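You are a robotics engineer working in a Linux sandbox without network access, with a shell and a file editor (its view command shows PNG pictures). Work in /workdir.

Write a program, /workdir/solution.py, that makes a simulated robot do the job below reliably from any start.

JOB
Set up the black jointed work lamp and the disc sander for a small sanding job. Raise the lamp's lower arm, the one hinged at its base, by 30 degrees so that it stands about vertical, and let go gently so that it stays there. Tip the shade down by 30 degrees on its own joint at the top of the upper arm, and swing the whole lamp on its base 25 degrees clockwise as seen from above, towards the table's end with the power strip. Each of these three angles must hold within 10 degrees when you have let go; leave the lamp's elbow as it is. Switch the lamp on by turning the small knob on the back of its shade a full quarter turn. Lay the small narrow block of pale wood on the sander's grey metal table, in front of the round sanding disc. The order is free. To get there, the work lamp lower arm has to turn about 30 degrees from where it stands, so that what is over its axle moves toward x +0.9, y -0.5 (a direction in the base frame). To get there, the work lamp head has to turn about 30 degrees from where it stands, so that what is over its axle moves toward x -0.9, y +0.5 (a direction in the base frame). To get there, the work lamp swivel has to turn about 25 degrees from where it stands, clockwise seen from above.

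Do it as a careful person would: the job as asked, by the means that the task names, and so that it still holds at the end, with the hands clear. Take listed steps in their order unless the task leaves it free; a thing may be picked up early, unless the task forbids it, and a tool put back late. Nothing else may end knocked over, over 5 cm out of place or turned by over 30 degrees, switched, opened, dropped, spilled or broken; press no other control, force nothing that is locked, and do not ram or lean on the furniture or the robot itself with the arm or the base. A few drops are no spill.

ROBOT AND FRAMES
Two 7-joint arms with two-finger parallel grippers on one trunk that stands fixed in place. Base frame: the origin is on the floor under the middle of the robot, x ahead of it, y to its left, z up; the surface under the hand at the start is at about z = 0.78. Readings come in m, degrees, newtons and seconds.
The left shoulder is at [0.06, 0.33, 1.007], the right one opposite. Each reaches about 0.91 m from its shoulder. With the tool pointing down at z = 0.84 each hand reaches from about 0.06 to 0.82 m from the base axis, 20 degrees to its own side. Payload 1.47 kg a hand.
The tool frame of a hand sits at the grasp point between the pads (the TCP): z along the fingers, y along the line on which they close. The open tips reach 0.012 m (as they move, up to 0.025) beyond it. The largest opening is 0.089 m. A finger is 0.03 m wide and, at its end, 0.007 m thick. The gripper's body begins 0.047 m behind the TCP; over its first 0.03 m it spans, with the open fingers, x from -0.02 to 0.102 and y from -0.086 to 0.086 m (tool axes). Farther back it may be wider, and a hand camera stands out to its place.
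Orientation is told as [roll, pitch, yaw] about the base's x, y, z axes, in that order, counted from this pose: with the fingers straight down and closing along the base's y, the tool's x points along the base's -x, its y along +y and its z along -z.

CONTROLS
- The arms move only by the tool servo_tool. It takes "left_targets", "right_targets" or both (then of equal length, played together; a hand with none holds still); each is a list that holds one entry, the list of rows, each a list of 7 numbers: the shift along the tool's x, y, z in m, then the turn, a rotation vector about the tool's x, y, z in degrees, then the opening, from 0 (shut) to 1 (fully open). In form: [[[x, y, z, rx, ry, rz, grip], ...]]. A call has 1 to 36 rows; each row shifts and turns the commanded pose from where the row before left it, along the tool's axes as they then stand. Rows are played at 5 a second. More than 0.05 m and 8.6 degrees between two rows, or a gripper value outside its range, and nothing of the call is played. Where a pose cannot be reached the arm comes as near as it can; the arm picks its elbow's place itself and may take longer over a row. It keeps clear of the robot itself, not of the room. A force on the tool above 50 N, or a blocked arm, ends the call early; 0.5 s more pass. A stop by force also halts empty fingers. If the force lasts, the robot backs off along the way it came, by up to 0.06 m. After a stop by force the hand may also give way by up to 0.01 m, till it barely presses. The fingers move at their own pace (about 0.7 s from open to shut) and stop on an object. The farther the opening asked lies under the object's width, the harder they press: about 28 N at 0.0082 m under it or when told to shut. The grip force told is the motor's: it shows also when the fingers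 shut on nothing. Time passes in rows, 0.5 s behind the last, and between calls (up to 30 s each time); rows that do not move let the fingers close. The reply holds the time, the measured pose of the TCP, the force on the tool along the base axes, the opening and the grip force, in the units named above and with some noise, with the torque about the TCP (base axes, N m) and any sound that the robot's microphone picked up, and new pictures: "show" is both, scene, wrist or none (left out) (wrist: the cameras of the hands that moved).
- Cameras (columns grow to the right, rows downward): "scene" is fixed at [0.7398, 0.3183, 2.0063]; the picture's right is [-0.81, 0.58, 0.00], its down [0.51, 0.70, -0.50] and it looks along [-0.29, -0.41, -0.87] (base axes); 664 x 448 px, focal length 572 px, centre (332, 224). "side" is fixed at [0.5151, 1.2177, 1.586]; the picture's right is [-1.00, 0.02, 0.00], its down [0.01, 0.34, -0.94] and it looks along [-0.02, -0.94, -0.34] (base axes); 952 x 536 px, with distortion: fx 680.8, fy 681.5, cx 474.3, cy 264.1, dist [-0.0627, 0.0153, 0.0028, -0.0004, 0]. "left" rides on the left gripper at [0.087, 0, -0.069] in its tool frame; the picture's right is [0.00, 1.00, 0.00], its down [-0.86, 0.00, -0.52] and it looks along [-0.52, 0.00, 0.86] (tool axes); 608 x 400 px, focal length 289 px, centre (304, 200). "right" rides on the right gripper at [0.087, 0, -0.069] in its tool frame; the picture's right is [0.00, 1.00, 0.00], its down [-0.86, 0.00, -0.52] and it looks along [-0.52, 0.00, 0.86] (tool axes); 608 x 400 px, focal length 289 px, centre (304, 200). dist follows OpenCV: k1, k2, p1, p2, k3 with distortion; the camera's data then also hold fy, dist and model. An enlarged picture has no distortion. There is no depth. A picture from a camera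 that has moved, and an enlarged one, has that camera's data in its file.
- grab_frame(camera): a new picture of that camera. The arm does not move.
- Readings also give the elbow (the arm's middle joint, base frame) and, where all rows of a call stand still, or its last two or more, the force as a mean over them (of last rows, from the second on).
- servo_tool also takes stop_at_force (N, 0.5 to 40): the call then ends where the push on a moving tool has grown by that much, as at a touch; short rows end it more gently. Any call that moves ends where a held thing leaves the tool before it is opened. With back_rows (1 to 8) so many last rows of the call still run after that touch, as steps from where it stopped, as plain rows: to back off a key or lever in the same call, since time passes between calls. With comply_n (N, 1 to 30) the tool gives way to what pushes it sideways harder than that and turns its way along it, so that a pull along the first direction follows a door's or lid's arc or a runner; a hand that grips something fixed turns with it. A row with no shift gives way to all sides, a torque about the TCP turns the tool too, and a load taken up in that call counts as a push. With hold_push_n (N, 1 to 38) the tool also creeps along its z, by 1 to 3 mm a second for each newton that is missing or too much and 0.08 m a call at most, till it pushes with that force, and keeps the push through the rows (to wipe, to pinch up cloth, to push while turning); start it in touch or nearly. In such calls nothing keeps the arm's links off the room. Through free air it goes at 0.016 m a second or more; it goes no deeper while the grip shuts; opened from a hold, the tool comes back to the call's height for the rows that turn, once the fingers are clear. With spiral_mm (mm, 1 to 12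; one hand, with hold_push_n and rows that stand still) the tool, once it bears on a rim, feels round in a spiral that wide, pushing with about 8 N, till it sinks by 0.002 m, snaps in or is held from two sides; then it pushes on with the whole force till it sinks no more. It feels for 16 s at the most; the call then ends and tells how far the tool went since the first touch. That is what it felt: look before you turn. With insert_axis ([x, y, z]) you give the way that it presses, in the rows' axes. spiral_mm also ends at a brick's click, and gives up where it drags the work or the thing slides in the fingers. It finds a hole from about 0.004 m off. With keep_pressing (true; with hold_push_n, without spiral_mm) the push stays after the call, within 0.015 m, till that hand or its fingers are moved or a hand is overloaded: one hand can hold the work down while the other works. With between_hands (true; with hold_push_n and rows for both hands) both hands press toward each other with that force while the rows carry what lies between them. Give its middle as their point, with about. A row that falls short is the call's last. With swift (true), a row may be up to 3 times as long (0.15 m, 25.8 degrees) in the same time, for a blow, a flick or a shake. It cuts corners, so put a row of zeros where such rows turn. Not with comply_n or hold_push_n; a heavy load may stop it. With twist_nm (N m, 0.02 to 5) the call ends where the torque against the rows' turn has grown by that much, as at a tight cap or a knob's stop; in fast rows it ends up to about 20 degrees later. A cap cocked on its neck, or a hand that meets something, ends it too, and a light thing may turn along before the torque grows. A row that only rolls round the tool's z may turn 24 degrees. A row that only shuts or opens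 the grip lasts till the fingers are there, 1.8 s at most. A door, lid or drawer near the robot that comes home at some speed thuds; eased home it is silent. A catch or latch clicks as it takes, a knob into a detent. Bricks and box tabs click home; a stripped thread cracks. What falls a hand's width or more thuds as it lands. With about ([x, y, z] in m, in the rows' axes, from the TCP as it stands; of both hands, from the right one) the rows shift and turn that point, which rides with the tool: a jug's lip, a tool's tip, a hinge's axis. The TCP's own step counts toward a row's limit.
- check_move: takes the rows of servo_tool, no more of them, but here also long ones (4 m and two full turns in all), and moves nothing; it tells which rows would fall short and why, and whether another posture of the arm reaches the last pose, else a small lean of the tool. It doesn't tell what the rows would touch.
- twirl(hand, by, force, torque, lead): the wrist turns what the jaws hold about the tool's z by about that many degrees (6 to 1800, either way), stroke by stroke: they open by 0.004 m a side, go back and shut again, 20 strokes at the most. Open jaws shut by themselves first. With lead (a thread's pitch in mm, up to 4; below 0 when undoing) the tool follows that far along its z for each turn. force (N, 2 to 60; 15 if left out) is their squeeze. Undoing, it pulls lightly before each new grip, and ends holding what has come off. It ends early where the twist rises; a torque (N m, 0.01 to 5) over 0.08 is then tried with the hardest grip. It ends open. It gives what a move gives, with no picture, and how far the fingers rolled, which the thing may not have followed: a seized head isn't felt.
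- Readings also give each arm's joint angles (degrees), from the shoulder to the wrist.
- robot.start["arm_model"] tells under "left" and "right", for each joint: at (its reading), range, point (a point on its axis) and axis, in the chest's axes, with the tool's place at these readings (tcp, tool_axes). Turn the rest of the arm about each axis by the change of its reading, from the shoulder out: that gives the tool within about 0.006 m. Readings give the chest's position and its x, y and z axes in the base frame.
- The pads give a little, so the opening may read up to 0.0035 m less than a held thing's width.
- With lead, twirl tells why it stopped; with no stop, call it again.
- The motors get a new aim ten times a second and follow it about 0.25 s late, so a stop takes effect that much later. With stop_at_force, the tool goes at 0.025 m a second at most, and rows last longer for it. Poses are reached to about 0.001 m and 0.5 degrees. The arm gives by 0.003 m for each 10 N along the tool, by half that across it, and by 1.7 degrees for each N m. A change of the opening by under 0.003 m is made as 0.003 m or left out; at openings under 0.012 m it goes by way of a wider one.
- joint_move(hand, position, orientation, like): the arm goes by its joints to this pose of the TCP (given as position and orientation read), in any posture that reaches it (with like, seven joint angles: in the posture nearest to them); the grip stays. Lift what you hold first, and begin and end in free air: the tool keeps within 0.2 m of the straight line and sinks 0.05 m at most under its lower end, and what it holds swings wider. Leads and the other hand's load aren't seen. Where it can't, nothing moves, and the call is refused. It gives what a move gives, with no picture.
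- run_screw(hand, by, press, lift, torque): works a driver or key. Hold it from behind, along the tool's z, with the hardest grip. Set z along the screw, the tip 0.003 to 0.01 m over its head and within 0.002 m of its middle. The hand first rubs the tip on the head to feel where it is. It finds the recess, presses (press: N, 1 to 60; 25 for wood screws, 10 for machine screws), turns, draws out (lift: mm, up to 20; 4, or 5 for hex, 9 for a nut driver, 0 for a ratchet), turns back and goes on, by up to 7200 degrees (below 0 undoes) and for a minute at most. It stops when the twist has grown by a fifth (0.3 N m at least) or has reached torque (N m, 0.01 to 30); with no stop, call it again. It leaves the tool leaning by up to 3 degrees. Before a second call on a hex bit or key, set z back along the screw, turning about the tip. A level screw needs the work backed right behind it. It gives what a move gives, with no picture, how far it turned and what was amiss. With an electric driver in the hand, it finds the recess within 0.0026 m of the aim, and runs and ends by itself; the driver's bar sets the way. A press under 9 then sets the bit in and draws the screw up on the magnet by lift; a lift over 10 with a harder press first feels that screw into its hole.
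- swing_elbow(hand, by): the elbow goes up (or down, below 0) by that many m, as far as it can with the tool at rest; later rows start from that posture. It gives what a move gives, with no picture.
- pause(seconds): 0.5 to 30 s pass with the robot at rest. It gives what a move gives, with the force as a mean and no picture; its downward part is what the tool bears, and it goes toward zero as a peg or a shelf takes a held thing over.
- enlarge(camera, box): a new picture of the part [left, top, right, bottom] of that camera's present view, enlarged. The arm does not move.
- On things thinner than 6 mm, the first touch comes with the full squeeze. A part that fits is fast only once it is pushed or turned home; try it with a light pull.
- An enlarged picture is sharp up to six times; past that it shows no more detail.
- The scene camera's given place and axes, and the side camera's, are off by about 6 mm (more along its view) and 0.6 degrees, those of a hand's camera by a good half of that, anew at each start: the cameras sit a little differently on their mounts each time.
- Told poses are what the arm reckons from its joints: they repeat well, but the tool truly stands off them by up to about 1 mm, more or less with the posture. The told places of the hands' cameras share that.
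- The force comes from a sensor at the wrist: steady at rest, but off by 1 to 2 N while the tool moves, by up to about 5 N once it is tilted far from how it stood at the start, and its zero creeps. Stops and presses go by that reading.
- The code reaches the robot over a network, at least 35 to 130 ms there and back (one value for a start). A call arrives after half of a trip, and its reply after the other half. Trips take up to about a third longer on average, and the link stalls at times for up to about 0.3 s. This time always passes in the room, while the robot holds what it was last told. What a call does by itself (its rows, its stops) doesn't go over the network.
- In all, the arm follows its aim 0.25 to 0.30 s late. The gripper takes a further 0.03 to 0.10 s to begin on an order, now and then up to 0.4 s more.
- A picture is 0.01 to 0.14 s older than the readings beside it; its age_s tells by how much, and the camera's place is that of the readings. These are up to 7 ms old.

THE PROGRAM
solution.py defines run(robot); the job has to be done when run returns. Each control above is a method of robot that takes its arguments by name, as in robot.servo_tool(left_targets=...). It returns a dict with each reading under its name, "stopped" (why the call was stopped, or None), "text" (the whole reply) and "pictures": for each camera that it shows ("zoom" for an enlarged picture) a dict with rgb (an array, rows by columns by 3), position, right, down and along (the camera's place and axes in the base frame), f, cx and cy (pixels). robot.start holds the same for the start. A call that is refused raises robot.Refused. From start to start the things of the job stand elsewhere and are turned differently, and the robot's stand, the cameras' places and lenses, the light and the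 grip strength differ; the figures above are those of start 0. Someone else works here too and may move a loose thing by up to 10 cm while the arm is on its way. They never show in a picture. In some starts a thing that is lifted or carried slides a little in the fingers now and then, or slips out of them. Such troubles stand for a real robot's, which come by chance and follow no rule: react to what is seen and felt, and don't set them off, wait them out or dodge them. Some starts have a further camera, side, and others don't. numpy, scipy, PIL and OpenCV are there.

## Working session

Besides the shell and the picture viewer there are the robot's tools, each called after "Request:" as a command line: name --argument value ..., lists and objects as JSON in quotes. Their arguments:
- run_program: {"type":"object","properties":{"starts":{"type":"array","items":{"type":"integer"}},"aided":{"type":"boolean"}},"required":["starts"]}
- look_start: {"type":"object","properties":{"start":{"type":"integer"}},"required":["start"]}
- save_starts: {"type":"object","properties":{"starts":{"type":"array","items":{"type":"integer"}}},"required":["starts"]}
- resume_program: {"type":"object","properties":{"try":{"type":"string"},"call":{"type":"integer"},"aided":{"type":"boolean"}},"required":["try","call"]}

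Start 0 reads:
t: 0.0
left_position: [0.3267, 0.3299, 1.2291]
left_orientation: [0.1, 0.0, 0.0]
left_ft_force: [0.0, 0.0, 0.0]
left_wrist_torque: [0.0, 0.0, 0.0]
left_opening: 0.0888
left_grasp_force: 0.1
left_joint angles: [89.5, -52.3, -32.6, 96.8, -31.9, 126.3, -132.1]
left_elbow: [0.087, 0.5349, 1.221]
right_position: [0.327, -0.3297, 1.2293]
right_orientation: [0.0, 0.0, 0.0]
right_ft_force: [0.0, 0.0, 0.0]
right_wrist_torque: [0.0, 0.0, 0.0]
right_opening: 0.0888
right_grasp_force: 0.0
right_joint angles: [65.1, -41.8, -29.8, 98.8, -21.8, 117.2, -148.4]
right_elbow: [0.016, -0.487, 1.256]
chest position: [0.0, 0.0001, 1.007]
chest axes: [[1.0, 0.0, 0.0], [0.0, 1.0, 0.0], [0.0, 0.0, 1.0]]
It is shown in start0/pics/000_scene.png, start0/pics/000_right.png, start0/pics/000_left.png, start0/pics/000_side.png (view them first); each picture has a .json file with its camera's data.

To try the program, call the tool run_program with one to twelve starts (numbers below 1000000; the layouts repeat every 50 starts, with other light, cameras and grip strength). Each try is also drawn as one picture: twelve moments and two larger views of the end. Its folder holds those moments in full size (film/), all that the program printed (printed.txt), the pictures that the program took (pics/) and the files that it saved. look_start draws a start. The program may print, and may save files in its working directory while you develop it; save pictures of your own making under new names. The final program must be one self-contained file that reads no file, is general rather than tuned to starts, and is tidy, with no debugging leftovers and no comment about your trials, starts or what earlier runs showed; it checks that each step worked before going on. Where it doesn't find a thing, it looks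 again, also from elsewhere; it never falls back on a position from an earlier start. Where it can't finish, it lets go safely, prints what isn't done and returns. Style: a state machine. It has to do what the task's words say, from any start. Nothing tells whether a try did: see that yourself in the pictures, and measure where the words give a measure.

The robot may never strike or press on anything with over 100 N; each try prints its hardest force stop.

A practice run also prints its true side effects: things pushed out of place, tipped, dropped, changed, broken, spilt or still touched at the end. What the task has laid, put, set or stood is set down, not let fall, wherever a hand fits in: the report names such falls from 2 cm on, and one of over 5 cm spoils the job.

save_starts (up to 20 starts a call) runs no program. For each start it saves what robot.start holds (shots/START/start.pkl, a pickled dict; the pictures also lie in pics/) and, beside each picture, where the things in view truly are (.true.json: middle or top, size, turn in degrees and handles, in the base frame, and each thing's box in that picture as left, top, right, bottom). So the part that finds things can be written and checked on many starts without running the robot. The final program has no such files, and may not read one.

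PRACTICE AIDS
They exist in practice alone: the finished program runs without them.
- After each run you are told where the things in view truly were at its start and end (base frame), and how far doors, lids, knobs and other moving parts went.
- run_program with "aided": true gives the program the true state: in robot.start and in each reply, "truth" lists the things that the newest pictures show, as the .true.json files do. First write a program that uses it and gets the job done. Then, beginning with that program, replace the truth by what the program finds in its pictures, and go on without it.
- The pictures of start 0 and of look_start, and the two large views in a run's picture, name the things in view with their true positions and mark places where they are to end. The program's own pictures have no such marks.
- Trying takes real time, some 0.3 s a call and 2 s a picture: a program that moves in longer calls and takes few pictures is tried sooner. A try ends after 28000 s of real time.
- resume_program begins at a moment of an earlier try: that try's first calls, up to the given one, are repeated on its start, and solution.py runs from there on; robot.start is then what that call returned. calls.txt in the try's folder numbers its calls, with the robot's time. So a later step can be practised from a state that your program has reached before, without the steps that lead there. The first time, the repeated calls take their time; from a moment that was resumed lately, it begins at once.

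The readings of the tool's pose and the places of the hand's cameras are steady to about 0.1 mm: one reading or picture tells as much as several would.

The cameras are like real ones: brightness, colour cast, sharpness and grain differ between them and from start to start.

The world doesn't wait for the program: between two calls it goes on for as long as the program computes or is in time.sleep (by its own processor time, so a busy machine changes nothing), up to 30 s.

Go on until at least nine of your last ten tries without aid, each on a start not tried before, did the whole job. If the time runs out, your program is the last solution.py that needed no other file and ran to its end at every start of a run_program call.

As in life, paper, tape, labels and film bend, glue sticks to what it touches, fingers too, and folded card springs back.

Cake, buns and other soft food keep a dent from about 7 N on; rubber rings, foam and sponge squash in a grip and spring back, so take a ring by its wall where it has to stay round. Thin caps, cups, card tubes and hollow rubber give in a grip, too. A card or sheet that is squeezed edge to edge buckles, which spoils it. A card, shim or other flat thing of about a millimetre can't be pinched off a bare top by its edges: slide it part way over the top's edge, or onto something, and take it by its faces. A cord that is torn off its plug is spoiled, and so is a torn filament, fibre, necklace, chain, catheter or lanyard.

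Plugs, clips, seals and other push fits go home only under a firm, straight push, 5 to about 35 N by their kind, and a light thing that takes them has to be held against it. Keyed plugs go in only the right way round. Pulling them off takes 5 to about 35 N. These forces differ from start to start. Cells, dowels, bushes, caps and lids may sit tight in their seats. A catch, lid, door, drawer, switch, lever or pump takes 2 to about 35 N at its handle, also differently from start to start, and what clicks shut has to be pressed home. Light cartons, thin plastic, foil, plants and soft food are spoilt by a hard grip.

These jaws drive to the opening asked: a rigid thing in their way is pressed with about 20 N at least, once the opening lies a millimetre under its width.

```bash
cd /workdir; ls -laR . | head -50; for f in start0/pics/*.json; do echo $f; cat $f; echo; done; nproc; free -g; python3 -c "import sys, numpy, scipy, cv2, PIL; print(sys.version, numpy.__version__, scipy.__version__, cv2.__version__, PIL.__version__)"; pip list 2>/dev/null
```

```text
.:
total 16
drwxr-xr-x  4 agent agent 4096 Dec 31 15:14 .
drwxr-xr-x 22 root  root  4096 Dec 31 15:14 ..
drwxr-xr-x  2 agent agent 4096 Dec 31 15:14 pics
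drwxr-xr-x  3 agent agent 4096 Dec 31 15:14 start0

./pics:
total 8
drwxr-xr-x 2 agent agent 4096 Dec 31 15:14 .
drwxr-xr-x 4 agent agent 4096 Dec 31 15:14 ..

./start0:
total 12
drwxr-xr-x 3 agent agent 4096 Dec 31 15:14 .
drwxr-xr-x 4 agent agent 4096 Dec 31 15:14 ..
drwxr-xr-x 2 agent agent 4096 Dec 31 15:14 pics

./start0/pics:
total 1968
drwxr-xr-x 2 agent agent   4096 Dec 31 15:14 .
drwxr-xr-x 3 agent agent   4096 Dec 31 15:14 ..
-rw-r--r-- 1 agent agent    191 Jan  1  1970 000_left.json
-rw-r--r-- 1 agent agent 378648 Jan  1  1970 000_left.png
-rw-r--r-- 1 agent agent    190 Jan  1  1970 000_right.json
-rw-r--r-- 1 agent agent 341220 Jan  1  1970 000_right.png
-rw-r--r-- 1 agent agent    197 Jan  1  1970 000_scene.json
-rw-r--r-- 1 agent agent 539084 Jan  1  1970 000_scene.png
-rw-r--r-- 1 agent agent    275 Jan  1  1970 000_side.json
-rw-r--r-- 1 agent agent 721378 Jan  1  1970 000_side.png
start0/pics/000_left.json
{"position": [0.24, 0.3298, 1.299], "right": [0.0002, 1.0, 0.0019], "down": [0.8561, -0.0012, 0.5168], "along": [0.5168, 0.0016, -0.8561], "f": 288.9, "cx": 304.0, "cy": 200.0, "age_s": 0.03}
start0/pics/000_right.json
{"position": [0.2407, -0.3297, 1.2985], "right": [-0.001, 1.0, 0.0], "down": [0.856, 0.0008, 0.5169], "along": [0.5169, 0.0006, -0.856], "f": 288.9, "cx": 304.0, "cy": 200.0, "age_s": 0.025}
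start0/pics/000_scene.json
{"position": [0.7398, 0.3183, 2.0063], "right": [-0.8115, 0.5844, 0.0], "down": [0.506, 0.7026, -0.5004], "along": [-0.2924, -0.4061, -0.8658], "f": 572.4, "cx": 332.0, "cy": 224.0, "age_s": 0.026}
start0/pics/000_side.json
{"position": [0.5151, 1.2177, 1.586], "right": [-0.9998, 0.0219, 0.0], "down": [0.0074, 0.3369, -0.9415], "along": [-0.0206, -0.9413, -0.337], "f": 680.8, "cx": 474.3, "cy": 264.1, "fy": 681.5, "dist": [-0.0627, 0.0153, 0.0028, -0.0004, 0], "model": "radial", "age_s": 0.027}
2
               total        used        free      shared  buff/cache   available
Mem:               3           0           3           0           0           3
Swap:              0           0           0
3.13.15 (main, Aug  5 2026, 12:25:43) [GCC 15.3.0] 2.3.5 1.16.1 4.12.0 12.3.0
```

View /workdir/start0/pics/000_scene.png

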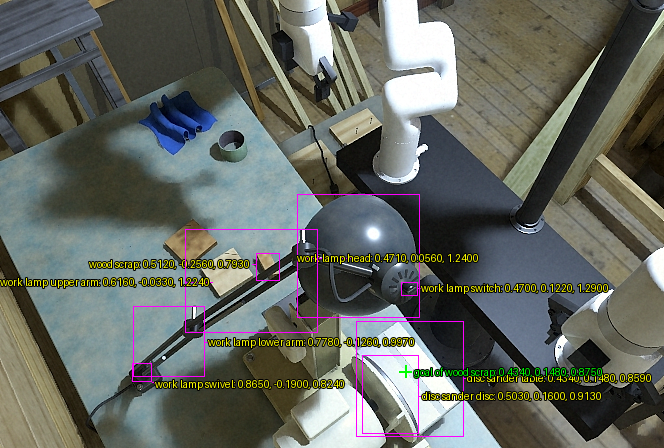

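View /workdir/start0/pics/000_side.png

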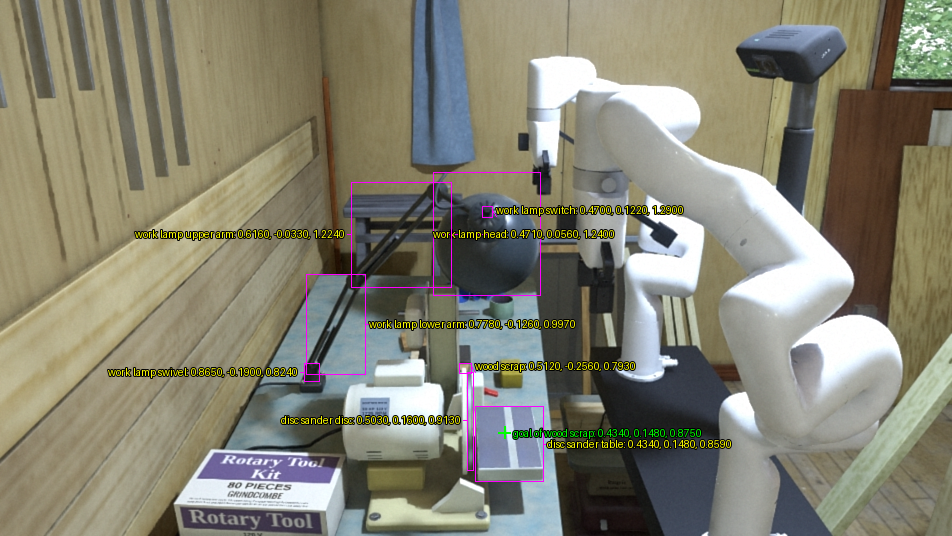

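View /workdir/start0/pics/000_left.png

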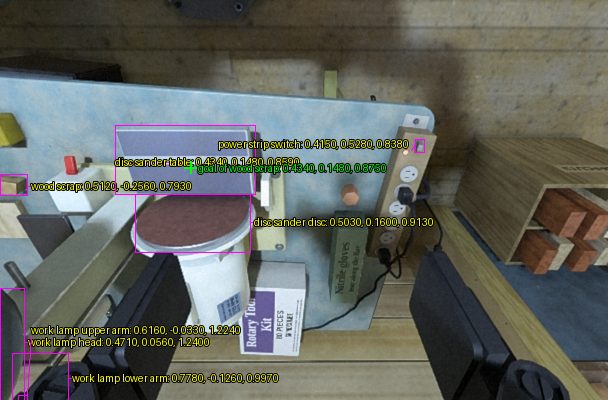

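View /workdir/start0/pics/000_right.png

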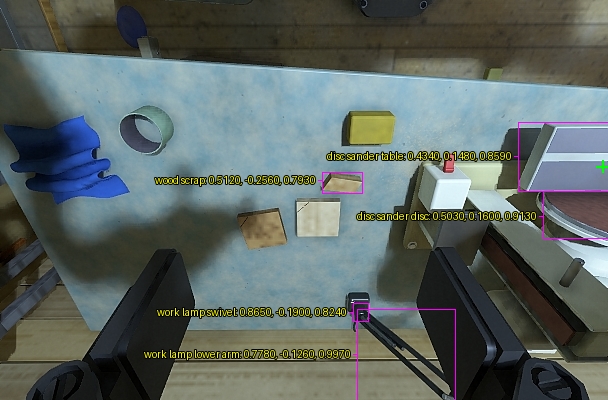

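Request:
save_starts --starts '[0,1,2,3,4,5,6,7,8,9,10,11,12,13,14,15,16,17,18,19]'

```text
shots/0: start.pkl, pics/000_scene.true.json, pics/000_right.true.json, pics/000_left.true.json, pics/000_side.true.json
shots/1: start.pkl, pics/000_scene.true.json, pics/000_right.true.json, pics/000_left.true.json, pics/000_side.true.json
shots/2: start.pkl, pics/000_scene.true.json, pics/000_right.true.json, pics/000_left.true.json, pics/000_side.true.json
shots/3: start.pkl, pics/000_scene.true.json, pics/000_right.true.json, pics/000_left.true.json, pics/000_side.true.json
shots/4: start.pkl, pics/000_scene.true.json, pics/000_right.true.json, pics/000_left.true.json, pics/000_side.true.json
shots/5: start.pkl, pics/000_scene.true.json, pics/000_right.true.json, pics/000_left.true.json, pics/000_side.true.json
shots/6: start.pkl, pics/000_scene.true.json, pics/000_right.true.json, pics/000_left.true.json, pics/000_side.true.json
shots/7: start.pkl, pics/000_scene.true.json, pics/000_right.true.json, pics/000_left.true.json, pics/000_side.true.json
shots/8: start.pkl, pics/000_scene.true.json, pics/000_right.true.json, pics/000_left.true.json, pics/000_side.true.json
shots/9: start.pkl, pics/000_scene.true.json, pics/000_right.true.json, pics/000_left.true.json, pics/000_side.true.json
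shots/10: start.pkl, pics/000_scene.true.json, pics/000_right.true.json, pics/000_left.true.json, pics/000_side.true.json
shots/11: start.pkl, pics/000_scene.true.json, pics/000_right.true.json, pics/000_left.true.json, pics/000_side.true.json
shots/12: start.pkl, pics/000_scene.true.json, pics/000_right.true.json, pics/000_left.true.json, pics/000_side.true.json
shots/13: start.pkl, pics/000_scene.true.json, pics/000_right.true.json, pics/000_left.true.json, pics/000_side.true.json
shots/14: start.pkl, pics/000_scene.true.json, pics/000_right.true.json, pics/000_left.true.json, pics/000_side.true.json
shots/15: start.pkl, pics/000_scene.true.json, pics/000_right.true.json, pics/000_left.true.json, pics/000_side.true.json
shots/16: start.pkl, pics/000_scene.true.json, pics/000_right.true.json, pics/000_left.true.json, pics/000_side.true.json
shots/17: start.pkl, pics/000_scene.true.json, pics/000_right.true.json, pics/000_left.true.json, pics/000_side.true.json
shots/18: start.pkl, pics/000_scene.true.json, pics/000_right.true.json, pics/000_left.true.json, pics/000_side.true.json
shots/19: start.pkl, pics/000_scene.true.json, pics/000_right.true.json, pics/000_left.true.json, pics/000_side.true.json
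```

```bash
cd /workdir; ls -R shots/0 shots/1; for f in shots/0/pics/*.true.json; do echo $f; cat $f; echo; done; python3 -c "
import pickle
d=pickle.load(open('shots/0/start.pkl','rb'))
for k,v in d.items():
    if k=='pictures':
        for c,p in v.items(): print(c,{a:(b if a!='rgb' else b.shape) for a,b in p.items()})
    else: print(k,':',v)
"
```

```text
shots/0:
pics
start.pkl

shots/0/pics:
000_left.json
000_left.png
000_left.true.json
000_right.json
000_right.png
000_right.true.json
000_scene.json
000_scene.png
000_scene.true.json
000_side.json
000_side.png
000_side.true.json

shots/1:
pics
start.pkl

shots/1/pics:
000_left.json
000_left.png
000_left.true.json
000_right.json
000_right.png
000_right.true.json
000_scene.json
000_scene.png
000_scene.true.json
000_side.json
000_side.png
000_side.true.json
shots/0/pics/000_left.true.json
{"time_s": 0.0, "things": [{"name": "work lamp lower arm", "centre": [0.778, -0.126, 0.997], "handles": [[0.799, -0.141, 0.958]], "moves": "turns", "axis": [-0.52, -0.85, 0.0], "pivot": [0.865, -0.19, 0.83], "now": 0.0, "shut_open": [-35.0, 10.0], "box": [12, 353, 68, 400]}, {"name": "work lamp head", "centre": [0.471, 0.056, 1.24], "handles": [[0.469, 0.091, 1.265]], "moves": "turns", "axis": [-0.52, -0.85, 0.0], "pivot": [0.557, -0.002, 1.295], "now": 0.0, "shut_open": [-40.0, 40.0], "box": [0, 288, 24, 400]}, {"name": "work lamp swivel", "centre": [0.865, -0.19, 0.824], "moves": "turns", "axis": [0.0, 0.0, 1.0], "pivot": [0.865, -0.19, 0.78], "now": 22.0, "shut_open": [-46.0, 40.0]}, {"name": "work lamp switch", "centre": [0.47, 0.122, 1.29], "handles": [[0.47, 0.124, 1.291]], "moves": "turns", "axis": [-0.03, -0.78, -0.62], "pivot": [0.47, 0.114, 1.284], "now": 0.0, "shut_open": [0.0, 90.0]}, {"name": "wood scrap", "centre": [0.512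, -0.256, 0.793], "size": [0.075, 0.032, 0.026], "yaw": 86.0, "tilt": 0, "foot_top_z": [0.78, 0.806], "box": [0, 174, 27, 195]}, {"name": "disc sander table", "centre": [0.434, 0.148, 0.859], "handles": [[0.382, 0.148, 0.86]], "moves": "turns", "axis": [0.0, -1.0, 0.0], "pivot": [0.492, 0.16, 0.872], "now": 0.0, "shut_open": [0.0, 22.0], "box": [115, 125, 255, 194]}, {"name": "disc sander disc", "centre": [0.503, 0.16, 0.913], "moves": "turns", "axis": [-1.0, 0.0, 0.0], "pivot": [0.5, 0.16, 0.913], "now": 0.0, "shut_open": [0.0, 360.0], "box": [135, 194, 250, 252]}, {"name": "work lamp upper arm", "centre": [0.616, -0.033, 1.224], "handles": [[0.645, -0.047, 1.19]], "moves": "turns", "axis": [-0.52, -0.85, 0.0], "pivot": [0.733, -0.092, 1.086], "now": 0.0, "shut_open": [-40.0, 15.0], "box": [18, 395, 27, 400]}, {"name": "power strip switch", "centre": [0.415, 0.528, 0.838], "handles": [[0.415, 0.526, 0.845]], "moves": "turns", "axis": [0.99, -0.11, 0.0], "pivot": [0.416, 0.532, 0.822], "now": 36.0, "shut_open": [0.0, 36.0], "box": [415, 139, 424, 152]}]}
shots/0/pics/000_right.true.json
{"time_s": 0.0, "things": [{"name": "work lamp lower arm", "centre": [0.778, -0.126, 0.997], "handles": [[0.799, -0.141, 0.958]], "moves": "turns", "axis": [-0.52, -0.85, 0.0], "pivot": [0.865, -0.19, 0.83], "now": 0.0, "shut_open": [-35.0, 10.0], "box": [357, 309, 455, 400]}, {"name": "work lamp head", "centre": [0.471, 0.056, 1.24], "handles": [[0.469, 0.091, 1.265]], "moves": "turns", "axis": [-0.52, -0.85, 0.0], "pivot": [0.557, -0.002, 1.295], "now": 0.0, "shut_open": [-40.0, 40.0]}, {"name": "work lamp swivel", "centre": [0.865, -0.19, 0.824], "moves": "turns", "axis": [0.0, 0.0, 1.0], "pivot": [0.865, -0.19, 0.78], "now": 22.0, "shut_open": [-46.0, 40.0], "box": [353, 303, 368, 321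]}, {"name": "work lamp switch", "centre": [0.47, 0.122, 1.29], "handles": [[0.47, 0.124, 1.291]], "moves": "turns", "axis": [-0.03, -0.78, -0.62], "pivot": [0.47, 0.114, 1.284], "now": 0.0, "shut_open": [0.0, 90.0]}, {"name": "wood scrap", "centre": [0.512, -0.256, 0.793], "size": [0.075, 0.032, 0.026], "yaw": 86.0, "tilt": 0, "foot_top_z": [0.78, 0.806], "box": [322, 172, 362, 193]}, {"name": "disc sander table", "centre": [0.434, 0.148, 0.859], "handles": [[0.382, 0.148, 0.86]], "moves": "turns", "axis": [0.0, -1.0, 0.0], "pivot": [0.492, 0.16, 0.872], "now": 0.0, "shut_open": [0.0, 22.0], "box": [518, 122, 608, 191]}, {"name": "disc sander disc", "centre": [0.503, 0.16, 0.913], "moves": "turns", "axis": [-1.0, 0.0, 0.0], "pivot": [0.5, 0.16, 0.913], "now": 0.0, "shut_open": [0.0, 360.0], "box": [543, 191, 608, 238]}, {"name": "work lamp upper arm", "centre": [0.616, -0.033, 1.224], "handles": [[0.645, -0.047, 1.19]], "moves": "turns", "axis": [-0.52, -0.85, 0.0], "pivot": [0.733, -0.092, 1.086], "now": 0.0, "shut_open": [-40.0, 15.0]}, {"name": "power strip switch", "centre": [0.415, 0.528, 0.838], "handles": [[0.415, 0.526, 0.845]], "moves": "turns", "axis": [0.99, -0.11, 0.0], "pivot": [0.416, 0.532, 0.822], "now": 36.0, "shut_open": [0.0, 36.0]}]}
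shots/0/pics/000_scene.true.json
{"time_s": 0.0, "things": [{"name": "work lamp lower arm", "centre": [0.778, -0.126, 0.997], "handles": [[0.799, -0.141, 0.958]], "moves": "turns", "axis": [-0.52, -0.85, 0.0], "pivot": [0.865, -0.19, 0.83], "now": 0.0, "shut_open": [-35.0, 10.0], "box": [133, 306, 204, 376]}, {"name": "work lamp head", "centre": [0.471, 0.056, 1.24], "handles": [[0.469, 0.091, 1.265]], "moves": "turns", "axis": [-0.52, -0.85, 0.0], "pivot": [0.557, -0.002, 1.295], "now": 0.0, "shut_open": [-40.0, 40.0], "box": [297, 194, 419, 317]}, {"name": "work lamp swivel", "centre": [0.865, -0.19, 0.824], "moves": "turns", "axis": [0.0, 0.0, 1.0], "pivot": [0.865, -0.19, 0.78], "now": 22.0, "shut_open": [-46.0, 40.0], "box": [132, 363, 151, 381]}, {"name": "work lamp switch", "centre": [0.47, 0.122, 1.29], "handles": [[0.47, 0.124, 1.291]], "moves": "turns", "axis": [-0.03, -0.78, -0.62], "pivot": [0.47, 0.114, 1.284], "now": 0.0, "shut_open": [0.0, 90.0], "box": [401, 282, 417, 295]}, {"name": "wood scrap", "centre": [0.512, -0.256, 0.793], "size": [0.075, 0.032, 0.026], "yaw": 86.0, "tilt": 0, "foot_top_z": [0.78, 0.806], "box": [256, 253, 279, 280]}, {"name": "disc sander table", "centre": [0.434, 0.148, 0.859], "handles": [[0.382, 0.148, 0.86]], "moves": "turns", "axis": [0.0, -1.0, 0.0], "pivot": [0.492, 0.16, 0.872], "now": 0.0, "shut_open": [0.0, 22.0], "box": [356, 321, 463, 436]}, {"name": "disc sander disc", "centre": [0.503, 0.16, 0.913], "moves": "turns", "axis": [-1.0, 0.0, 0.0], "pivot": [0.5, 0.16, 0.913], "now": 0.0, "shut_open": [0.0, 360.0], "box": [362, 355, 418, 433]}, {"name": "work lamp upper arm", "centre": [0.616, -0.033, 1.224], "handles": [[0.645, -0.047, 1.19]], "moves": "turns", "axis": [-0.52, -0.85, 0.0], "pivot": [0.733, -0.092, 1.086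], "now": 0.0, "shut_open": [-40.0, 15.0], "box": [185, 229, 317, 332]}, {"name": "power strip switch", "centre": [0.415, 0.528, 0.838], "handles": [[0.415, 0.526, 0.845]], "moves": "turns", "axis": [0.99, -0.11, 0.0], "pivot": [0.416, 0.532, 0.822], "now": 36.0, "shut_open": [0.0, 36.0]}]}
shots/0/pics/000_side.true.json
{"time_s": 0.0, "things": [{"name": "work lamp lower arm", "centre": [0.778, -0.126, 0.997], "handles": [[0.799, -0.141, 0.958]], "moves": "turns", "axis": [-0.52, -0.85, 0.0], "pivot": [0.865, -0.19, 0.83], "now": 0.0, "shut_open": [-35.0, 10.0], "box": [306, 274, 365, 374]}, {"name": "work lamp head", "centre": [0.471, 0.056, 1.24], "handles": [[0.469, 0.091, 1.265]], "moves": "turns", "axis": [-0.52, -0.85, 0.0], "pivot": [0.557, -0.002, 1.295], "now": 0.0, "shut_open": [-40.0, 40.0], "box": [433, 172, 540, 295]}, {"name": "work lamp swivel", "centre": [0.865, -0.19, 0.824], "moves": "turns", "axis": [0.0, 0.0, 1.0], "pivot": [0.865, -0.19, 0.78], "now": 22.0, "shut_open": [-46.0, 40.0], "box": [304, 363, 319, 381]}, {"name": "work lamp switch", "centre": [0.47, 0.122, 1.29], "handles": [[0.47, 0.124, 1.291]], "moves": "turns", "axis": [-0.03, -0.78, -0.62], "pivot": [0.47, 0.114, 1.284], "now": 0.0, "shut_open": [0.0, 90.0], "box": [482, 206, 492, 217]}, {"name": "wood scrap", "centre": [0.512, -0.256, 0.793], "size": [0.075, 0.032, 0.026], "yaw": 86.0, "tilt": 0, "foot_top_z": [0.78, 0.806], "box": [459, 363, 471, 373]}, {"name": "disc sander table", "centre": [0.434, 0.148, 0.859], "handles": [[0.382, 0.148, 0.86]], "moves": "turns", "axis": [0.0, -1.0, 0.0], "pivot": [0.492, 0.16, 0.872], "now": 0.0, "shut_open": [0.0, 22.0], "box": [475, 406, 543, 481]}, {"name": "disc sander disc", "centre": [0.503, 0.16, 0.913], "moves": "turns", "axis": [-1.0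, 0.0, 0.0], "pivot": [0.5, 0.16, 0.913], "now": 0.0, "shut_open": [0.0, 360.0], "box": [467, 372, 473, 470]}, {"name": "work lamp upper arm", "centre": [0.616, -0.033, 1.224], "handles": [[0.645, -0.047, 1.19]], "moves": "turns", "axis": [-0.52, -0.85, 0.0], "pivot": [0.733, -0.092, 1.086], "now": 0.0, "shut_open": [-40.0, 15.0], "box": [351, 182, 451, 287]}, {"name": "power strip switch", "centre": [0.415, 0.528, 0.838], "handles": [[0.415, 0.526, 0.845]], "moves": "turns", "axis": [0.99, -0.11, 0.0], "pivot": [0.416, 0.532, 0.822], "now": 36.0, "shut_open": [0.0, 36.0]}]}
stopped : None
text : t: 0.0
left_position: [0.3267, 0.3299, 1.2291]
left_orientation: [0.1, 0.0, 0.0]
left_ft_force: [0.0, 0.0, 0.0]
left_wrist_torque: [0.0, 0.0, 0.0]
left_opening: 0.0888
left_grasp_force: 0.1
left_joint angles: [89.5, -52.3, -32.6, 96.8, -31.9, 126.3, -132.1]
left_elbow: [0.087, 0.5349, 1.221]
right_position: [0.327, -0.3297, 1.2293]
right_orientation: [0.0, 0.0, 0.0]
right_ft_force: [0.0, 0.0, 0.0]
right_wrist_torque: [0.0, 0.0, 0.0]
right_opening: 0.0888
right_grasp_force: 0.0
right_joint angles: [65.1, -41.8, -29.8, 98.8, -21.8, 117.2, -148.4]
right_elbow: [0.016, -0.487, 1.256]
chest position: [0.0, 0.0001, 1.007]
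chest axes: [[1.0, 0.0, 0.0], [0.0, 1.0, 0.0], [0.0, 0.0, 1.0]]
t : 0.0
left_position : [0.3267, 0.3299, 1.2291]
left_orientation : [0.1, 0.0, 0.0]
left_ft_force : [0.0, 0.0, 0.0]
left_wrist_torque : [0.0, 0.0, 0.0]
left_opening : 0.0888
left_grasp_force : 0.1
left_joint angles : [89.5, -52.3, -32.6, 96.8, -31.9, 126.3, -132.1]
left_elbow : [0.087, 0.5349, 1.221]
right_position : [0.327, -0.3297, 1.2293]
right_orientation : [0.0, 0.0, 0.0]
right_ft_force : [0.0, 0.0, 0.0]
right_wrist_torque : [0.0, 0.0, 0.0]
right_opening : 0.0888
right_grasp_force : 0.0
right_joint angles : [65.1, -41.8, -29.8, 98.8, -21.8, 117.2, -148.4]
right_elbow : [0.016, -0.487, 1.256]
chest position : [0.0, 0.0001, 1.007]
chest axes : [[1.0, 0.0, 0.0], [0.0, 1.0, 0.0], [0.0, 0.0, 1.0]]
scene {'position': array([0.7398, 0.3183, 2.0063]), 'right': array([-0.8115,  0.5844,  0.    ]), 'down': array([ 0.506 ,  0.7026, -0.5004]), 'along': array([-0.2924, -0.4061, -0.8658]), 'f': 572.4, 'cx': 332.0, 'cy': 224.0, 'age_s': 0.026, 'rgb': (448, 664, 3)}
right {'position': array([ 0.2407, -0.3297,  1.2985]), 'right': array([-0.001,  1.   ,  0.   ]), 'down': array([8.560e-01, 8.000e-04, 5.169e-01]), 'along': array([ 5.169e-01,  6.000e-04, -8.560e-01]), 'f': 288.9, 'cx': 304.0, 'cy': 200.0, 'age_s': 0.025, 'rgb': (400, 608, 3)}
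left {'position': array([0.24  , 0.3298, 1.299 ]), 'right': array([2.0e-04, 1.0e+00, 1.9e-03]), 'down': array([ 0.8561, -0.0012,  0.5168]), 'along': array([ 0.5168,  0.0016, -0.8561]), 'f': 288.9, 'cx': 304.0, 'cy': 200.0, 'age_s': 0.03, 'rgb': (400, 608, 3)}
side {'position': array([0.5151, 1.2177, 1.586 ]), 'right': array([-0.9998,  0.0219,  0.    ]), 'down': array([ 0.0074,  0.3369, -0.9415]), 'along': array([-0.0206, -0.9413, -0.337 ]), 'f': 680.8, 'cx': 474.3, 'cy': 264.1, 'fy': 681.5, 'dist': array([-0.0627,  0.0153,  0.0028, -0.0004,  0.    ]), 'model': 'radial', 'age_s': 0.027, 'rgb': (536, 952, 3)}
arm_model : {'left': {'at': [89.5, -52.34, -32.62, 96.79, -31.95, 126.25, -132.09], 'range': [[-175.0, 175.0], [-116.0, 118.0], [-175.0, 175.0], [-3.0, 181.0], [-175.0, 175.0], [-95.0, 178.0], [-175.0, 175.0]], 'point': [[0.06, 0.33, 0.0], [0.06, 0.33, 0.0], [0.058, 0.5619, 0.179], [0.0865, 0.5352, 0.214], [0.2761, 0.3859, 0.4692], [0.2761, 0.3859, 0.4692], [0.3269, 0.3296, 0.372]], 'axis': [[0.0, 0.0, -1.0], [1.0, 0.0087, 0.0], [0.0069, -0.7916, -0.611], [0.8394, 0.3366, -0.4267], [-0.5405, 0.6, -0.5898], [0.7427, 0.6697, 0.0007], [0.0007, -0.0018, 1.0]], 'slides': [False, False, False, False, False, False, False], 'tcp': [0.3268, 0.3299, 0.2222], 'tool_axes': [[-1.0, 0.0008, 0.0007], [0.0008, 1.0, 0.0018], [-0.0007, 0.0018, -1.0]]}, 'right': {'at': [65.13, -41.79, -29.82, 98.84, -21.84, 117.22, -148.41], 'range': [[-175.0, 175.0], [-116.0, 118.0], [-175.0, 175.0], [-3.0, 181.0], [-175.0, 175.0], [-95.0, 178.0], [-175.0, 175.0]], 'point': [[0.06, -0.33, 0.0], [0.06, -0.33, 0.0], [-0.0221, -0.5072, 0.2185], [0.0158, -0.4873, 0.2488], [0.2625, -0.3695, 0.4693], [0.2625, -0.3695, 0.4693], [0.3271, -0.3296, 0.3722]], 'axis': [[0.0, 0.0, 1.0], [-0.9073, 0.4206, 0.0], [-0.2803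, -0.6046, 0.7456], [-0.6313, 0.7012, 0.3313], [0.7576, 0.4662, 0.4568], [-0.5242, 0.8516, 0.0004], [-0.0007, 0.0, -1.0]], 'slides': [False, False, False, False, False, False, False], 'tcp': [0.327, -0.3296, 0.2224], 'tool_axes': [[-1.0, -0.0004, 0.0007], [-0.0004, 1.0, 0.0], [-0.0007, 0.0, -1.0]]}}
```

```bash
cd /workdir; mkdir -p dev; cat > dev/common.py <<'E'
import pickle, json, glob, numpy as np, cv2
def load(s):
    d=pickle.load(open(f'/workdir/shots/{s}/start.pkl','rb'))
    T={}
    for f in glob.glob(f'/workdir/shots/{s}/pics/*.true.json'):
        for t in json.load(open(f))['things']: T[t['name']]=t
    return d,T
E
python3 -c "
import sys; sys.path.insert(0,'dev')
from common import *
for s in range(20):
    d,T=load(s)
    print(s, list(d['pictures']), d['left_position'], d['right_position'], d['chest position'], 'scene',d['pictures']['scene']['position'], d['pictures']['scene']['rgb'].shape, d['pictures']['left']['rgb'].shape,d['pictures']['left']['f'])
    for n in ['work lamp swivel','work lamp lower arm','work lamp upper arm','work lamp head','work lamp switch','disc sander table']:
        t=T.get(n)
        if t: print('    ',n,t['pivot'],t['axis'],t['now'],t['shut_open'])
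    t=T.get('wood scrap'); print('    ',t and (t['centre'],t['size'],t['yaw']), [n for n in T if not n.startswith(('work lamp','disc','wood scrap'))])
"
```

```text
0 ['scene', 'right', 'left', 'side'] [0.3267, 0.3299, 1.2291] [0.327, -0.3297, 1.2293] [0.0, 0.0001, 1.007] scene [0.7398 0.3183 2.0063] (448, 664, 3) (400, 608, 3) 288.9
     work lamp swivel [0.865, -0.19, 0.78] [0.0, 0.0, 1.0] 22.0 [-46.0, 40.0]
     work lamp lower arm [0.865, -0.19, 0.83] [-0.52, -0.85, 0.0] 0.0 [-35.0, 10.0]
     work lamp upper arm [0.733, -0.092, 1.086] [-0.52, -0.85, 0.0] 0.0 [-40.0, 15.0]
     work lamp head [0.557, -0.002, 1.295] [-0.52, -0.85, 0.0] 0.0 [-40.0, 40.0]
     work lamp switch [0.47, 0.114, 1.284] [-0.03, -0.78, -0.62] 0.0 [0.0, 90.0]
     disc sander table [0.492, 0.16, 0.872] [0.0, -1.0, 0.0] 0.0 [0.0, 22.0]
     ([0.512, -0.256, 0.793], [0.075, 0.032, 0.026], 86.0) ['power strip switch']
1 ['scene', 'right', 'left', 'side'] [0.3271, 0.3302, 1.2294] [0.3269, -0.3299, 1.229] [0.0001, -0.0001, 1.007] scene [ 0.3565 -0.0172  2.0919] (448, 664, 3) (400, 608, 3) 288.9
     work lamp swivel [0.865, -0.14, 0.78] [0.0, 0.0, 1.0] 22.0 [-46.0, 40.0]
     work lamp lower arm [0.865, -0.14, 0.83] [-0.52, -0.85, 0.0] 0.0 [-35.0, 10.0]
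     work lamp upper arm [0.733, -0.042, 1.086] [-0.52, -0.85, 0.0] 0.0 [-40.0, 15.0]
     work lamp head [0.557, 0.048, 1.295] [-0.52, -0.85, 0.0] 0.0 [-40.0, 40.0]
     work lamp switch [0.47, 0.164, 1.284] [-0.03, -0.78, -0.62] 0.0 [0.0, 90.0]
     disc sander table [0.492, 0.21, 0.872] [0.0, -1.0, 0.0] 0.0 [0.0, 22.0]
     ([0.463, -0.407, 0.793], [0.075, 0.032, 0.026], 134.0) []
2 ['scene', 'right', 'left', 'side'] [0.3271, 0.3303, 1.2295] [0.3264, -0.3293, 1.2292] [0.0001, 0.0001, 1.0067] scene [0.8254 0.0582 2.0574] (448, 664, 3) (400, 608, 3) 288.9
     work lamp swivel [0.865, -0.14, 0.78] [0.0, 0.0, 1.0] 22.0 [-46.0, 40.0]
     work lamp lower arm [0.865, -0.14, 0.83] [-0.52, -0.85, 0.0] 0.0 [-35.0, 10.0]
     work lamp upper arm [0.733, -0.042, 1.086] [-0.52, -0.85, 0.0] 0.0 [-40.0, 15.0]
     work lamp head [0.557, 0.048, 1.295] [-0.52, -0.85, 0.0] 0.0 [-40.0, 40.0]
     work lamp switch [0.47, 0.164, 1.284] [-0.03, -0.78, -0.62] 0.0 [0.0, 90.0]
     disc sander table [0.492, 0.21, 0.872] [0.0, -1.0, 0.0] 0.0 [0.0, 22.0]
     ([0.419, -0.396, 0.793], [0.075, 0.032, 0.026], 69.0) []
3 ['scene', 'right', 'left', 'side'] [0.3269, 0.3302, 1.2296] [0.3268, -0.3295, 1.2292] [0.0, -0.0002, 1.0071] scene [0.721  0.2058 2.046 ] (448, 664, 3) (400, 608, 3) 288.9
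     work lamp swivel [0.865, -0.19, 0.78] [0.0, 0.0, 1.0] 22.0 [-46.0, 40.0]
     work lamp lower arm [0.865, -0.19, 0.83] [-0.52, -0.85, 0.0] 0.0 [-35.0, 10.0]
     work lamp upper arm [0.733, -0.092, 1.086] [-0.52, -0.85, 0.0] 0.0 [-40.0, 15.0]
     work lamp head [0.557, -0.002, 1.295] [-0.52, -0.85, 0.0] 0.0 [-40.0, 40.0]
     work lamp switch [0.47, 0.114, 1.284] [-0.03, -0.78, -0.62] 0.0 [0.0, 90.0]
     disc sander table [0.492, 0.16, 0.872] [0.0, -1.0, 0.0] 0.0 [0.0, 22.0]
     ([0.498, -0.416, 0.793], [0.075, 0.032, 0.026], -140.0) ['power strip switch']
4 ['scene', 'right', 'left', 'side'] [0.3268, 0.3297, 1.2296] [0.3267, -0.3294, 1.2297] [0.0003, -0.0, 1.0068] scene [ 0.3094 -0.0357  2.0556] (448, 664, 3) (400, 608, 3) 288.9
     work lamp swivel [0.815, -0.14, 0.78] [0.0, 0.0, 1.0] 22.0 [-46.0, 40.0]
     work lamp lower arm [0.815, -0.14, 0.83] [-0.52, -0.85, 0.0] 0.0 [-35.0, 10.0]
     work lamp upper arm [0.683, -0.042, 1.086] [-0.52, -0.85, 0.0] 0.0 [-40.0, 15.0]
     work lamp head [0.507, 0.048, 1.295] [-0.52, -0.85, 0.0] 0.0 [-40.0, 40.0]
     work lamp switch [0.42, 0.164, 1.284] [-0.03, -0.78, -0.62] 0.0 [0.0, 90.0]
     disc sander table [0.442, 0.21, 0.872] [0.0, -1.0, 0.0] 0.0 [0.0, 22.0]
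     ([0.379, -0.232, 0.793], [0.075, 0.032, 0.026], -58.0) []
5 ['scene', 'right', 'left', 'side'] [0.3269, 0.3303, 1.2298] [0.3269, -0.3298, 1.2294] [-0.0001, -0.0001, 1.007] scene [0.4037 0.0463 2.0941] (448, 664, 3) (400, 608, 3) 288.9
     work lamp swivel [0.865, -0.09, 0.78] [0.0, 0.0, 1.0] 22.0 [-46.0, 40.0]
     work lamp lower arm [0.865, -0.09, 0.83] [-0.52, -0.85, 0.0] 0.0 [-35.0, 10.0]
     work lamp upper arm [0.733, 0.008, 1.086] [-0.52, -0.85, 0.0] 0.0 [-40.0, 15.0]
     work lamp head [0.557, 0.098, 1.295] [-0.52, -0.85, 0.0] 0.0 [-40.0, 40.0]
     work lamp switch [0.47, 0.214, 1.284] [-0.03, -0.78, -0.62] 0.0 [0.0, 90.0]
     disc sander table [0.492, 0.26, 0.872] [0.0, -1.0, 0.0] 0.0 [0.0, 22.0]
     ([0.534, -0.434, 0.793], [0.075, 0.032, 0.026], -97.0) ['belt cleaning block']
6 ['scene', 'right', 'left', 'side'] [0.3271, 0.3306, 1.2293] [0.3272, -0.3305, 1.2294] [-0.0002, 0.0001, 1.0069] scene [2.912e-01 6.000e-04 2.073e+00] (448, 664, 3) (400, 608, 3) 288.9
     work lamp swivel [0.865, -0.14, 0.78] [0.0, 0.0, 1.0] 22.0 [-46.0, 40.0]
     work lamp lower arm [0.865, -0.14, 0.83] [-0.52, -0.85, 0.0] 0.0 [-35.0, 10.0]
     work lamp upper arm [0.733, -0.042, 1.086] [-0.52, -0.85, 0.0] 0.0 [-40.0, 15.0]
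     work lamp head [0.557, 0.048, 1.295] [-0.52, -0.85, 0.0] 0.0 [-40.0, 40.0]
     work lamp switch [0.47, 0.164, 1.284] [-0.03, -0.78, -0.62] 0.0 [0.0, 90.0]
     disc sander table [0.492, 0.21, 0.872] [0.0, -1.0, 0.0] 0.0 [0.0, 22.0]
     ([0.501, -0.412, 0.793], [0.075, 0.032, 0.026], -114.0) []
7 ['scene', 'right', 'left', 'side'] [0.3273, 0.3296, 1.2298] [0.3267, -0.3305, 1.2291] [-0.0, -0.0002, 1.007] scene [ 0.3747 -0.0038  2.1152] (448, 664, 3) (400, 608, 3) 288.9
     work lamp swivel [0.865, -0.19, 0.78] [0.0, 0.0, 1.0] 22.0 [-46.0, 40.0]
     work lamp lower arm [0.865, -0.19, 0.83] [-0.52, -0.85, 0.0] 0.0 [-35.0, 10.0]
     work lamp upper arm [0.733, -0.092, 1.086] [-0.52, -0.85, 0.0] 0.0 [-40.0, 15.0]
     work lamp head [0.557, -0.002, 1.295] [-0.52, -0.85, 0.0] 0.0 [-40.0, 40.0]
     work lamp switch [0.47, 0.114, 1.284] [-0.03, -0.78, -0.62] 0.0 [0.0, 90.0]
     disc sander table [0.492, 0.16, 0.872] [0.0, -1.0, 0.0] 0.0 [0.0, 22.0]
     ([0.384, -0.411, 0.793], [0.075, 0.032, 0.026], -116.0) ['power strip switch']
8 ['scene', 'right', 'left', 'side'] [0.3272, 0.3302, 1.2296] [0.3268, -0.3302, 1.2299] [-0.0, 0.0002, 1.0068] scene [0.2882 0.1194 2.0647] (448, 664, 3) (400, 608, 3) 288.9
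     work lamp swivel [0.865, -0.09, 0.78] [0.0, 0.0, 1.0] 22.0 [-46.0, 40.0]
     work lamp lower arm [0.865, -0.09, 0.83] [-0.52, -0.85, 0.0] 0.0 [-35.0, 10.0]
     work lamp upper arm [0.733, 0.008, 1.086] [-0.52, -0.85, 0.0] 0.0 [-40.0, 15.0]
     work lamp head [0.557, 0.098, 1.295] [-0.52, -0.85, 0.0] 0.0 [-40.0, 40.0]
     work lamp switch [0.47, 0.214, 1.284] [-0.03, -0.78, -0.62] 0.0 [0.0, 90.0]
     disc sander table [0.492, 0.26, 0.872] [0.0, -1.0, 0.0] 0.0 [0.0, 22.0]
     ([0.538, -0.449, 0.793], [0.075, 0.032, 0.026], -51.0) ['belt cleaning block']
9 ['scene', 'right', 'left', 'side'] [0.3271, 0.3303, 1.2294] [0.3267, -0.33, 1.2295] [-0.0001, -0.0, 1.0072] scene [ 0.3947 -0.0309  2.0886] (448, 664, 3) (400, 608, 3) 288.9
     work lamp swivel [0.915, -0.24, 0.78] [0.0, 0.0, 1.0] 22.0 [-46.0, 40.0]
     work lamp lower arm [0.915, -0.24, 0.83] [-0.52, -0.85, 0.0] 0.0 [-35.0, 10.0]
     work lamp upper arm [0.783, -0.142, 1.086] [-0.52, -0.85, 0.0] 0.0 [-40.0, 15.0]
     work lamp head [0.607, -0.052, 1.295] [-0.52, -0.85, 0.0] 0.0 [-40.0, 40.0]
     work lamp switch [0.52, 0.064, 1.284] [-0.03, -0.78, -0.62] 0.0 [0.0, 90.0]
     disc sander table [0.542, 0.11, 0.872] [0.0, -1.0, 0.0] 0.0 [0.0, 22.0]
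     ([0.51, -0.3, 0.793], [0.075, 0.032, 0.026], -83.0) ['power strip switch']
10 ['scene', 'right', 'left', 'side'] [0.4339, 0.3299, 1.2294] [0.3269, -0.3299, 1.2295] [0.0001, -0.0, 1.007] scene [0.8083 0.0793 2.06  ] (448, 664, 3) (400, 608, 3) 288.9
     work lamp swivel [0.865, -0.24, 0.78] [0.0, 0.0, 1.0] 22.0 [-46.0, 40.0]
     work lamp lower arm [0.865, -0.24, 0.83] [-0.52, -0.85, 0.0] 0.0 [-35.0, 10.0]
     work lamp upper arm [0.733, -0.142, 1.086] [-0.52, -0.85, 0.0] 0.0 [-40.0, 15.0]
     work lamp head [0.557, -0.052, 1.295] [-0.52, -0.85, 0.0] 0.0 [-40.0, 40.0]
     work lamp switch [0.47, 0.064, 1.284] [-0.03, -0.78, -0.62] 0.0 [0.0, 90.0]
     disc sander table [0.492, 0.11, 0.872] [0.0, -1.0, 0.0] 0.0 [0.0, 22.0]
     ([0.506, -0.452, 0.793], [0.075, 0.032, 0.026], 160.0) ['power strip switch', 'copper fitting', 'belt cleaning block']
11 ['scene', 'right', 'left', 'side'] [0.3269, 0.3303, 1.2297] [0.3268, -0.3298, 1.2292] [-0.0001, 0.0, 1.007] scene [ 0.2876 -0.0304  2.134 ] (448, 664, 3) (400, 608, 3) 288.9
     work lamp swivel [0.865, -0.19, 0.78] [0.0, 0.0, 1.0] 22.0 [-46.0, 40.0]
     work lamp lower arm [0.865, -0.19, 0.83] [-0.52, -0.85, 0.0] 0.0 [-35.0, 10.0]
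     work lamp upper arm [0.733, -0.092, 1.086] [-0.52, -0.85, 0.0] 0.0 [-40.0, 15.0]
     work lamp head [0.557, -0.002, 1.295] [-0.52, -0.85, 0.0] 0.0 [-40.0, 40.0]
     work lamp switch [0.47, 0.114, 1.284] [-0.03, -0.78, -0.62] 0.0 [0.0, 90.0]
     disc sander table [0.492, 0.16, 0.872] [0.0, -1.0, 0.0] 0.0 [0.0, 22.0]
     ([0.49, -0.573, 0.793], [0.075, 0.032, 0.026], -55.0) ['belt cleaning block', 'power strip switch']
12 ['scene', 'right', 'left', 'side'] [0.3274, 0.3292, 1.2302] [0.3269, -0.3307, 1.2295] [0.0001, 0.0, 1.007] scene [ 0.3735 -0.0502  2.1427] (448, 664, 3) (400, 608, 3) 288.9
     work lamp swivel [0.815, -0.19, 0.78] [0.0, 0.0, 1.0] 22.0 [-46.0, 40.0]
     work lamp lower arm [0.815, -0.19, 0.83] [-0.52, -0.85, 0.0] 0.0 [-35.0, 10.0]
     work lamp upper arm [0.683, -0.092, 1.086] [-0.52, -0.85, 0.0] 0.0 [-40.0, 15.0]
     work lamp head [0.507, -0.002, 1.295] [-0.52, -0.85, 0.0] 0.0 [-40.0, 40.0]
     work lamp switch [0.42, 0.114, 1.284] [-0.03, -0.78, -0.62] 0.0 [0.0, 90.0]
     disc sander table [0.442, 0.16, 0.872] [0.0, -1.0, 0.0] 0.0 [0.0, 22.0]
     ([0.425, -0.525, 0.793], [0.075, 0.032, 0.026], 110.0) ['belt cleaning block', 'power strip switch']
13 ['scene', 'right', 'left', 'side'] [0.3269, 0.3301, 1.2301] [0.3272, -0.3301, 1.2294] [0.0, 0.0001, 1.007] scene [ 0.2733 -0.1628  2.1011] (448, 664, 3) (400, 608, 3) 288.9
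     work lamp swivel [0.865, -0.19, 0.78] [0.0, 0.0, 1.0] 22.0 [-46.0, 40.0]
     work lamp lower arm [0.865, -0.19, 0.83] [-0.52, -0.85, 0.0] 0.0 [-35.0, 10.0]
     work lamp upper arm [0.733, -0.092, 1.086] [-0.52, -0.85, 0.0] 0.0 [-40.0, 15.0]
     work lamp head [0.557, -0.002, 1.295] [-0.52, -0.85, 0.0] 0.0 [-40.0, 40.0]
     work lamp switch [0.47, 0.114, 1.284] [-0.03, -0.78, -0.62] 0.0 [0.0, 90.0]
     disc sander table [0.492, 0.16, 0.872] [0.0, -1.0, 0.0] 0.0 [0.0, 22.0]
     ([0.518, -0.503, 0.793], [0.075, 0.032, 0.026], -32.0) ['power strip switch']
14 ['scene', 'right', 'left', 'side'] [0.3271, 0.3306, 1.2294] [0.3269, -0.3297, 1.2291] [-0.0002, -0.0, 1.0071] scene [0.6004 0.2976 2.0132] (448, 664, 3) (400, 608, 3) 288.9
     work lamp swivel [0.815, -0.14, 0.78] [0.0, 0.0, 1.0] 22.0 [-46.0, 40.0]
     work lamp lower arm [0.815, -0.14, 0.83] [-0.52, -0.85, 0.0] 0.0 [-35.0, 10.0]
     work lamp upper arm [0.683, -0.042, 1.086] [-0.52, -0.85, 0.0] 0.0 [-40.0, 15.0]
     work lamp head [0.507, 0.048, 1.295] [-0.52, -0.85, 0.0] 0.0 [-40.0, 40.0]
     work lamp switch [0.42, 0.164, 1.284] [-0.03, -0.78, -0.62] 0.0 [0.0, 90.0]
     disc sander table [0.442, 0.21, 0.872] [0.0, -1.0, 0.0] 0.0 [0.0, 22.0]
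     ([0.449, -0.18, 0.793], [0.075, 0.032, 0.026], 39.0) []
15 ['scene', 'right', 'left', 'side'] [0.3268, 0.33, 1.2294] [0.3266, -0.3307, 1.2295] [-0.0, -0.0002, 1.0069] scene [0.7285 0.191  2.0653] (448, 664, 3) (400, 608, 3) 288.9
     work lamp swivel [0.865, -0.19, 0.78] [0.0, 0.0, 1.0] 22.0 [-46.0, 40.0]
     work lamp lower arm [0.865, -0.19, 0.83] [-0.52, -0.85, 0.0] 0.0 [-35.0, 10.0]
     work lamp upper arm [0.733, -0.092, 1.086] [-0.52, -0.85, 0.0] 0.0 [-40.0, 15.0]
     work lamp head [0.557, -0.002, 1.295] [-0.52, -0.85, 0.0] 0.0 [-40.0, 40.0]
     work lamp switch [0.47, 0.114, 1.284] [-0.03, -0.78, -0.62] 0.0 [0.0, 90.0]
     disc sander table [0.492, 0.16, 0.872] [0.0, -1.0, 0.0] 0.0 [0.0, 22.0]
     ([0.482, -0.485, 0.793], [0.075, 0.032, 0.026], -9.0) ['belt cleaning block', 'power strip switch']
16 ['scene', 'right', 'left', 'side'] [0.3272, 0.33, 1.2296] [0.3265, -0.3298, 1.2288] [0.0, 0.0, 1.0069] scene [0.8047 0.1522 2.0564] (448, 664, 3) (400, 608, 3) 288.9
     work lamp swivel [0.865, -0.19, 0.78] [0.0, 0.0, 1.0] 22.0 [-46.0, 40.0]
     work lamp lower arm [0.865, -0.19, 0.83] [-0.52, -0.85, 0.0] 0.0 [-35.0, 10.0]
     work lamp upper arm [0.733, -0.092, 1.086] [-0.52, -0.85, 0.0] 0.0 [-40.0, 15.0]
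     work lamp head [0.557, -0.002, 1.295] [-0.52, -0.85, 0.0] 0.0 [-40.0, 40.0]
     work lamp switch [0.47, 0.114, 1.284] [-0.03, -0.78, -0.62] 0.0 [0.0, 90.0]
     disc sander table [0.492, 0.16, 0.872] [0.0, -1.0, 0.0] 0.0 [0.0, 22.0]
     ([0.406, -0.406, 0.793], [0.075, 0.032, 0.026], -46.0) ['power strip switch']
17 ['scene', 'right', 'left', 'side'] [0.3268, 0.3297, 1.2298] [0.3263, -0.3303, 1.2292] [0.0001, -0.0, 1.0071] scene [0.6233 0.2699 2.0367] (448, 664, 3) (400, 608, 3) 288.9
     work lamp swivel [0.865, -0.19, 0.78] [0.0, 0.0, 1.0] 22.0 [-46.0, 40.0]
     work lamp lower arm [0.865, -0.19, 0.83] [-0.52, -0.85, 0.0] 0.0 [-35.0, 10.0]
     work lamp upper arm [0.733, -0.092, 1.086] [-0.52, -0.85, 0.0] 0.0 [-40.0, 15.0]
     work lamp head [0.557, -0.002, 1.295] [-0.52, -0.85, 0.0] 0.0 [-40.0, 40.0]
     work lamp switch [0.47, 0.114, 1.284] [-0.03, -0.78, -0.62] 0.0 [0.0, 90.0]
     disc sander table [0.492, 0.16, 0.872] [0.0, -1.0, 0.0] 0.0 [0.0, 22.0]
     ([0.5, -0.409, 0.793], [0.075, 0.032, 0.026], 91.0) ['belt cleaning block', 'power strip switch']
18 ['scene', 'right', 'left', 'side'] [0.3269, 0.3309, 1.2296] [0.327, -0.33, 1.2294] [-0.0001, 0.0001, 1.0071] scene [ 0.3742 -0.0675  2.0733] (448, 664, 3) (400, 608, 3) 288.9
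     work lamp swivel [0.865, -0.19, 0.78] [0.0, 0.0, 1.0] 22.0 [-46.0, 40.0]
     work lamp lower arm [0.865, -0.19, 0.83] [-0.52, -0.85, 0.0] 0.0 [-35.0, 10.0]
     work lamp upper arm [0.733, -0.092, 1.086] [-0.52, -0.85, 0.0] 0.0 [-40.0, 15.0]
     work lamp head [0.557, -0.002, 1.295] [-0.52, -0.85, 0.0] 0.0 [-40.0, 40.0]
     work lamp switch [0.47, 0.114, 1.284] [-0.03, -0.78, -0.62] 0.0 [0.0, 90.0]
     disc sander table [0.492, 0.16, 0.872] [0.0, -1.0, 0.0] 0.0 [0.0, 22.0]
     ([0.474, -0.282, 0.793], [0.075, 0.032, 0.026], -53.0) ['power strip switch']
19 ['scene', 'right', 'left', 'side'] [0.3269, 0.3308, 1.2287] [0.3273, -0.3299, 1.2295] [-0.0, -0.0001, 1.0072] scene [0.3431 0.1136 2.0615] (448, 664, 3) (400, 608, 3) 288.9
     work lamp swivel [0.865, -0.09, 0.78] [0.0, 0.0, 1.0] 22.0 [-46.0, 40.0]
     work lamp lower arm [0.865, -0.09, 0.83] [-0.52, -0.85, 0.0] 0.0 [-35.0, 10.0]
     work lamp upper arm [0.733, 0.008, 1.086] [-0.52, -0.85, 0.0] 0.0 [-40.0, 15.0]
     work lamp head [0.557, 0.098, 1.295] [-0.52, -0.85, 0.0] 0.0 [-40.0, 40.0]
     work lamp switch [0.47, 0.214, 1.284] [-0.03, -0.78, -0.62] 0.0 [0.0, 90.0]
     disc sander table [0.492, 0.26, 0.872] [0.0, -1.0, 0.0] 0.0 [0.0, 22.0]
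     ([0.5, -0.387, 0.793], [0.075, 0.032, 0.026], 30.0) ['belt cleaning block']
```

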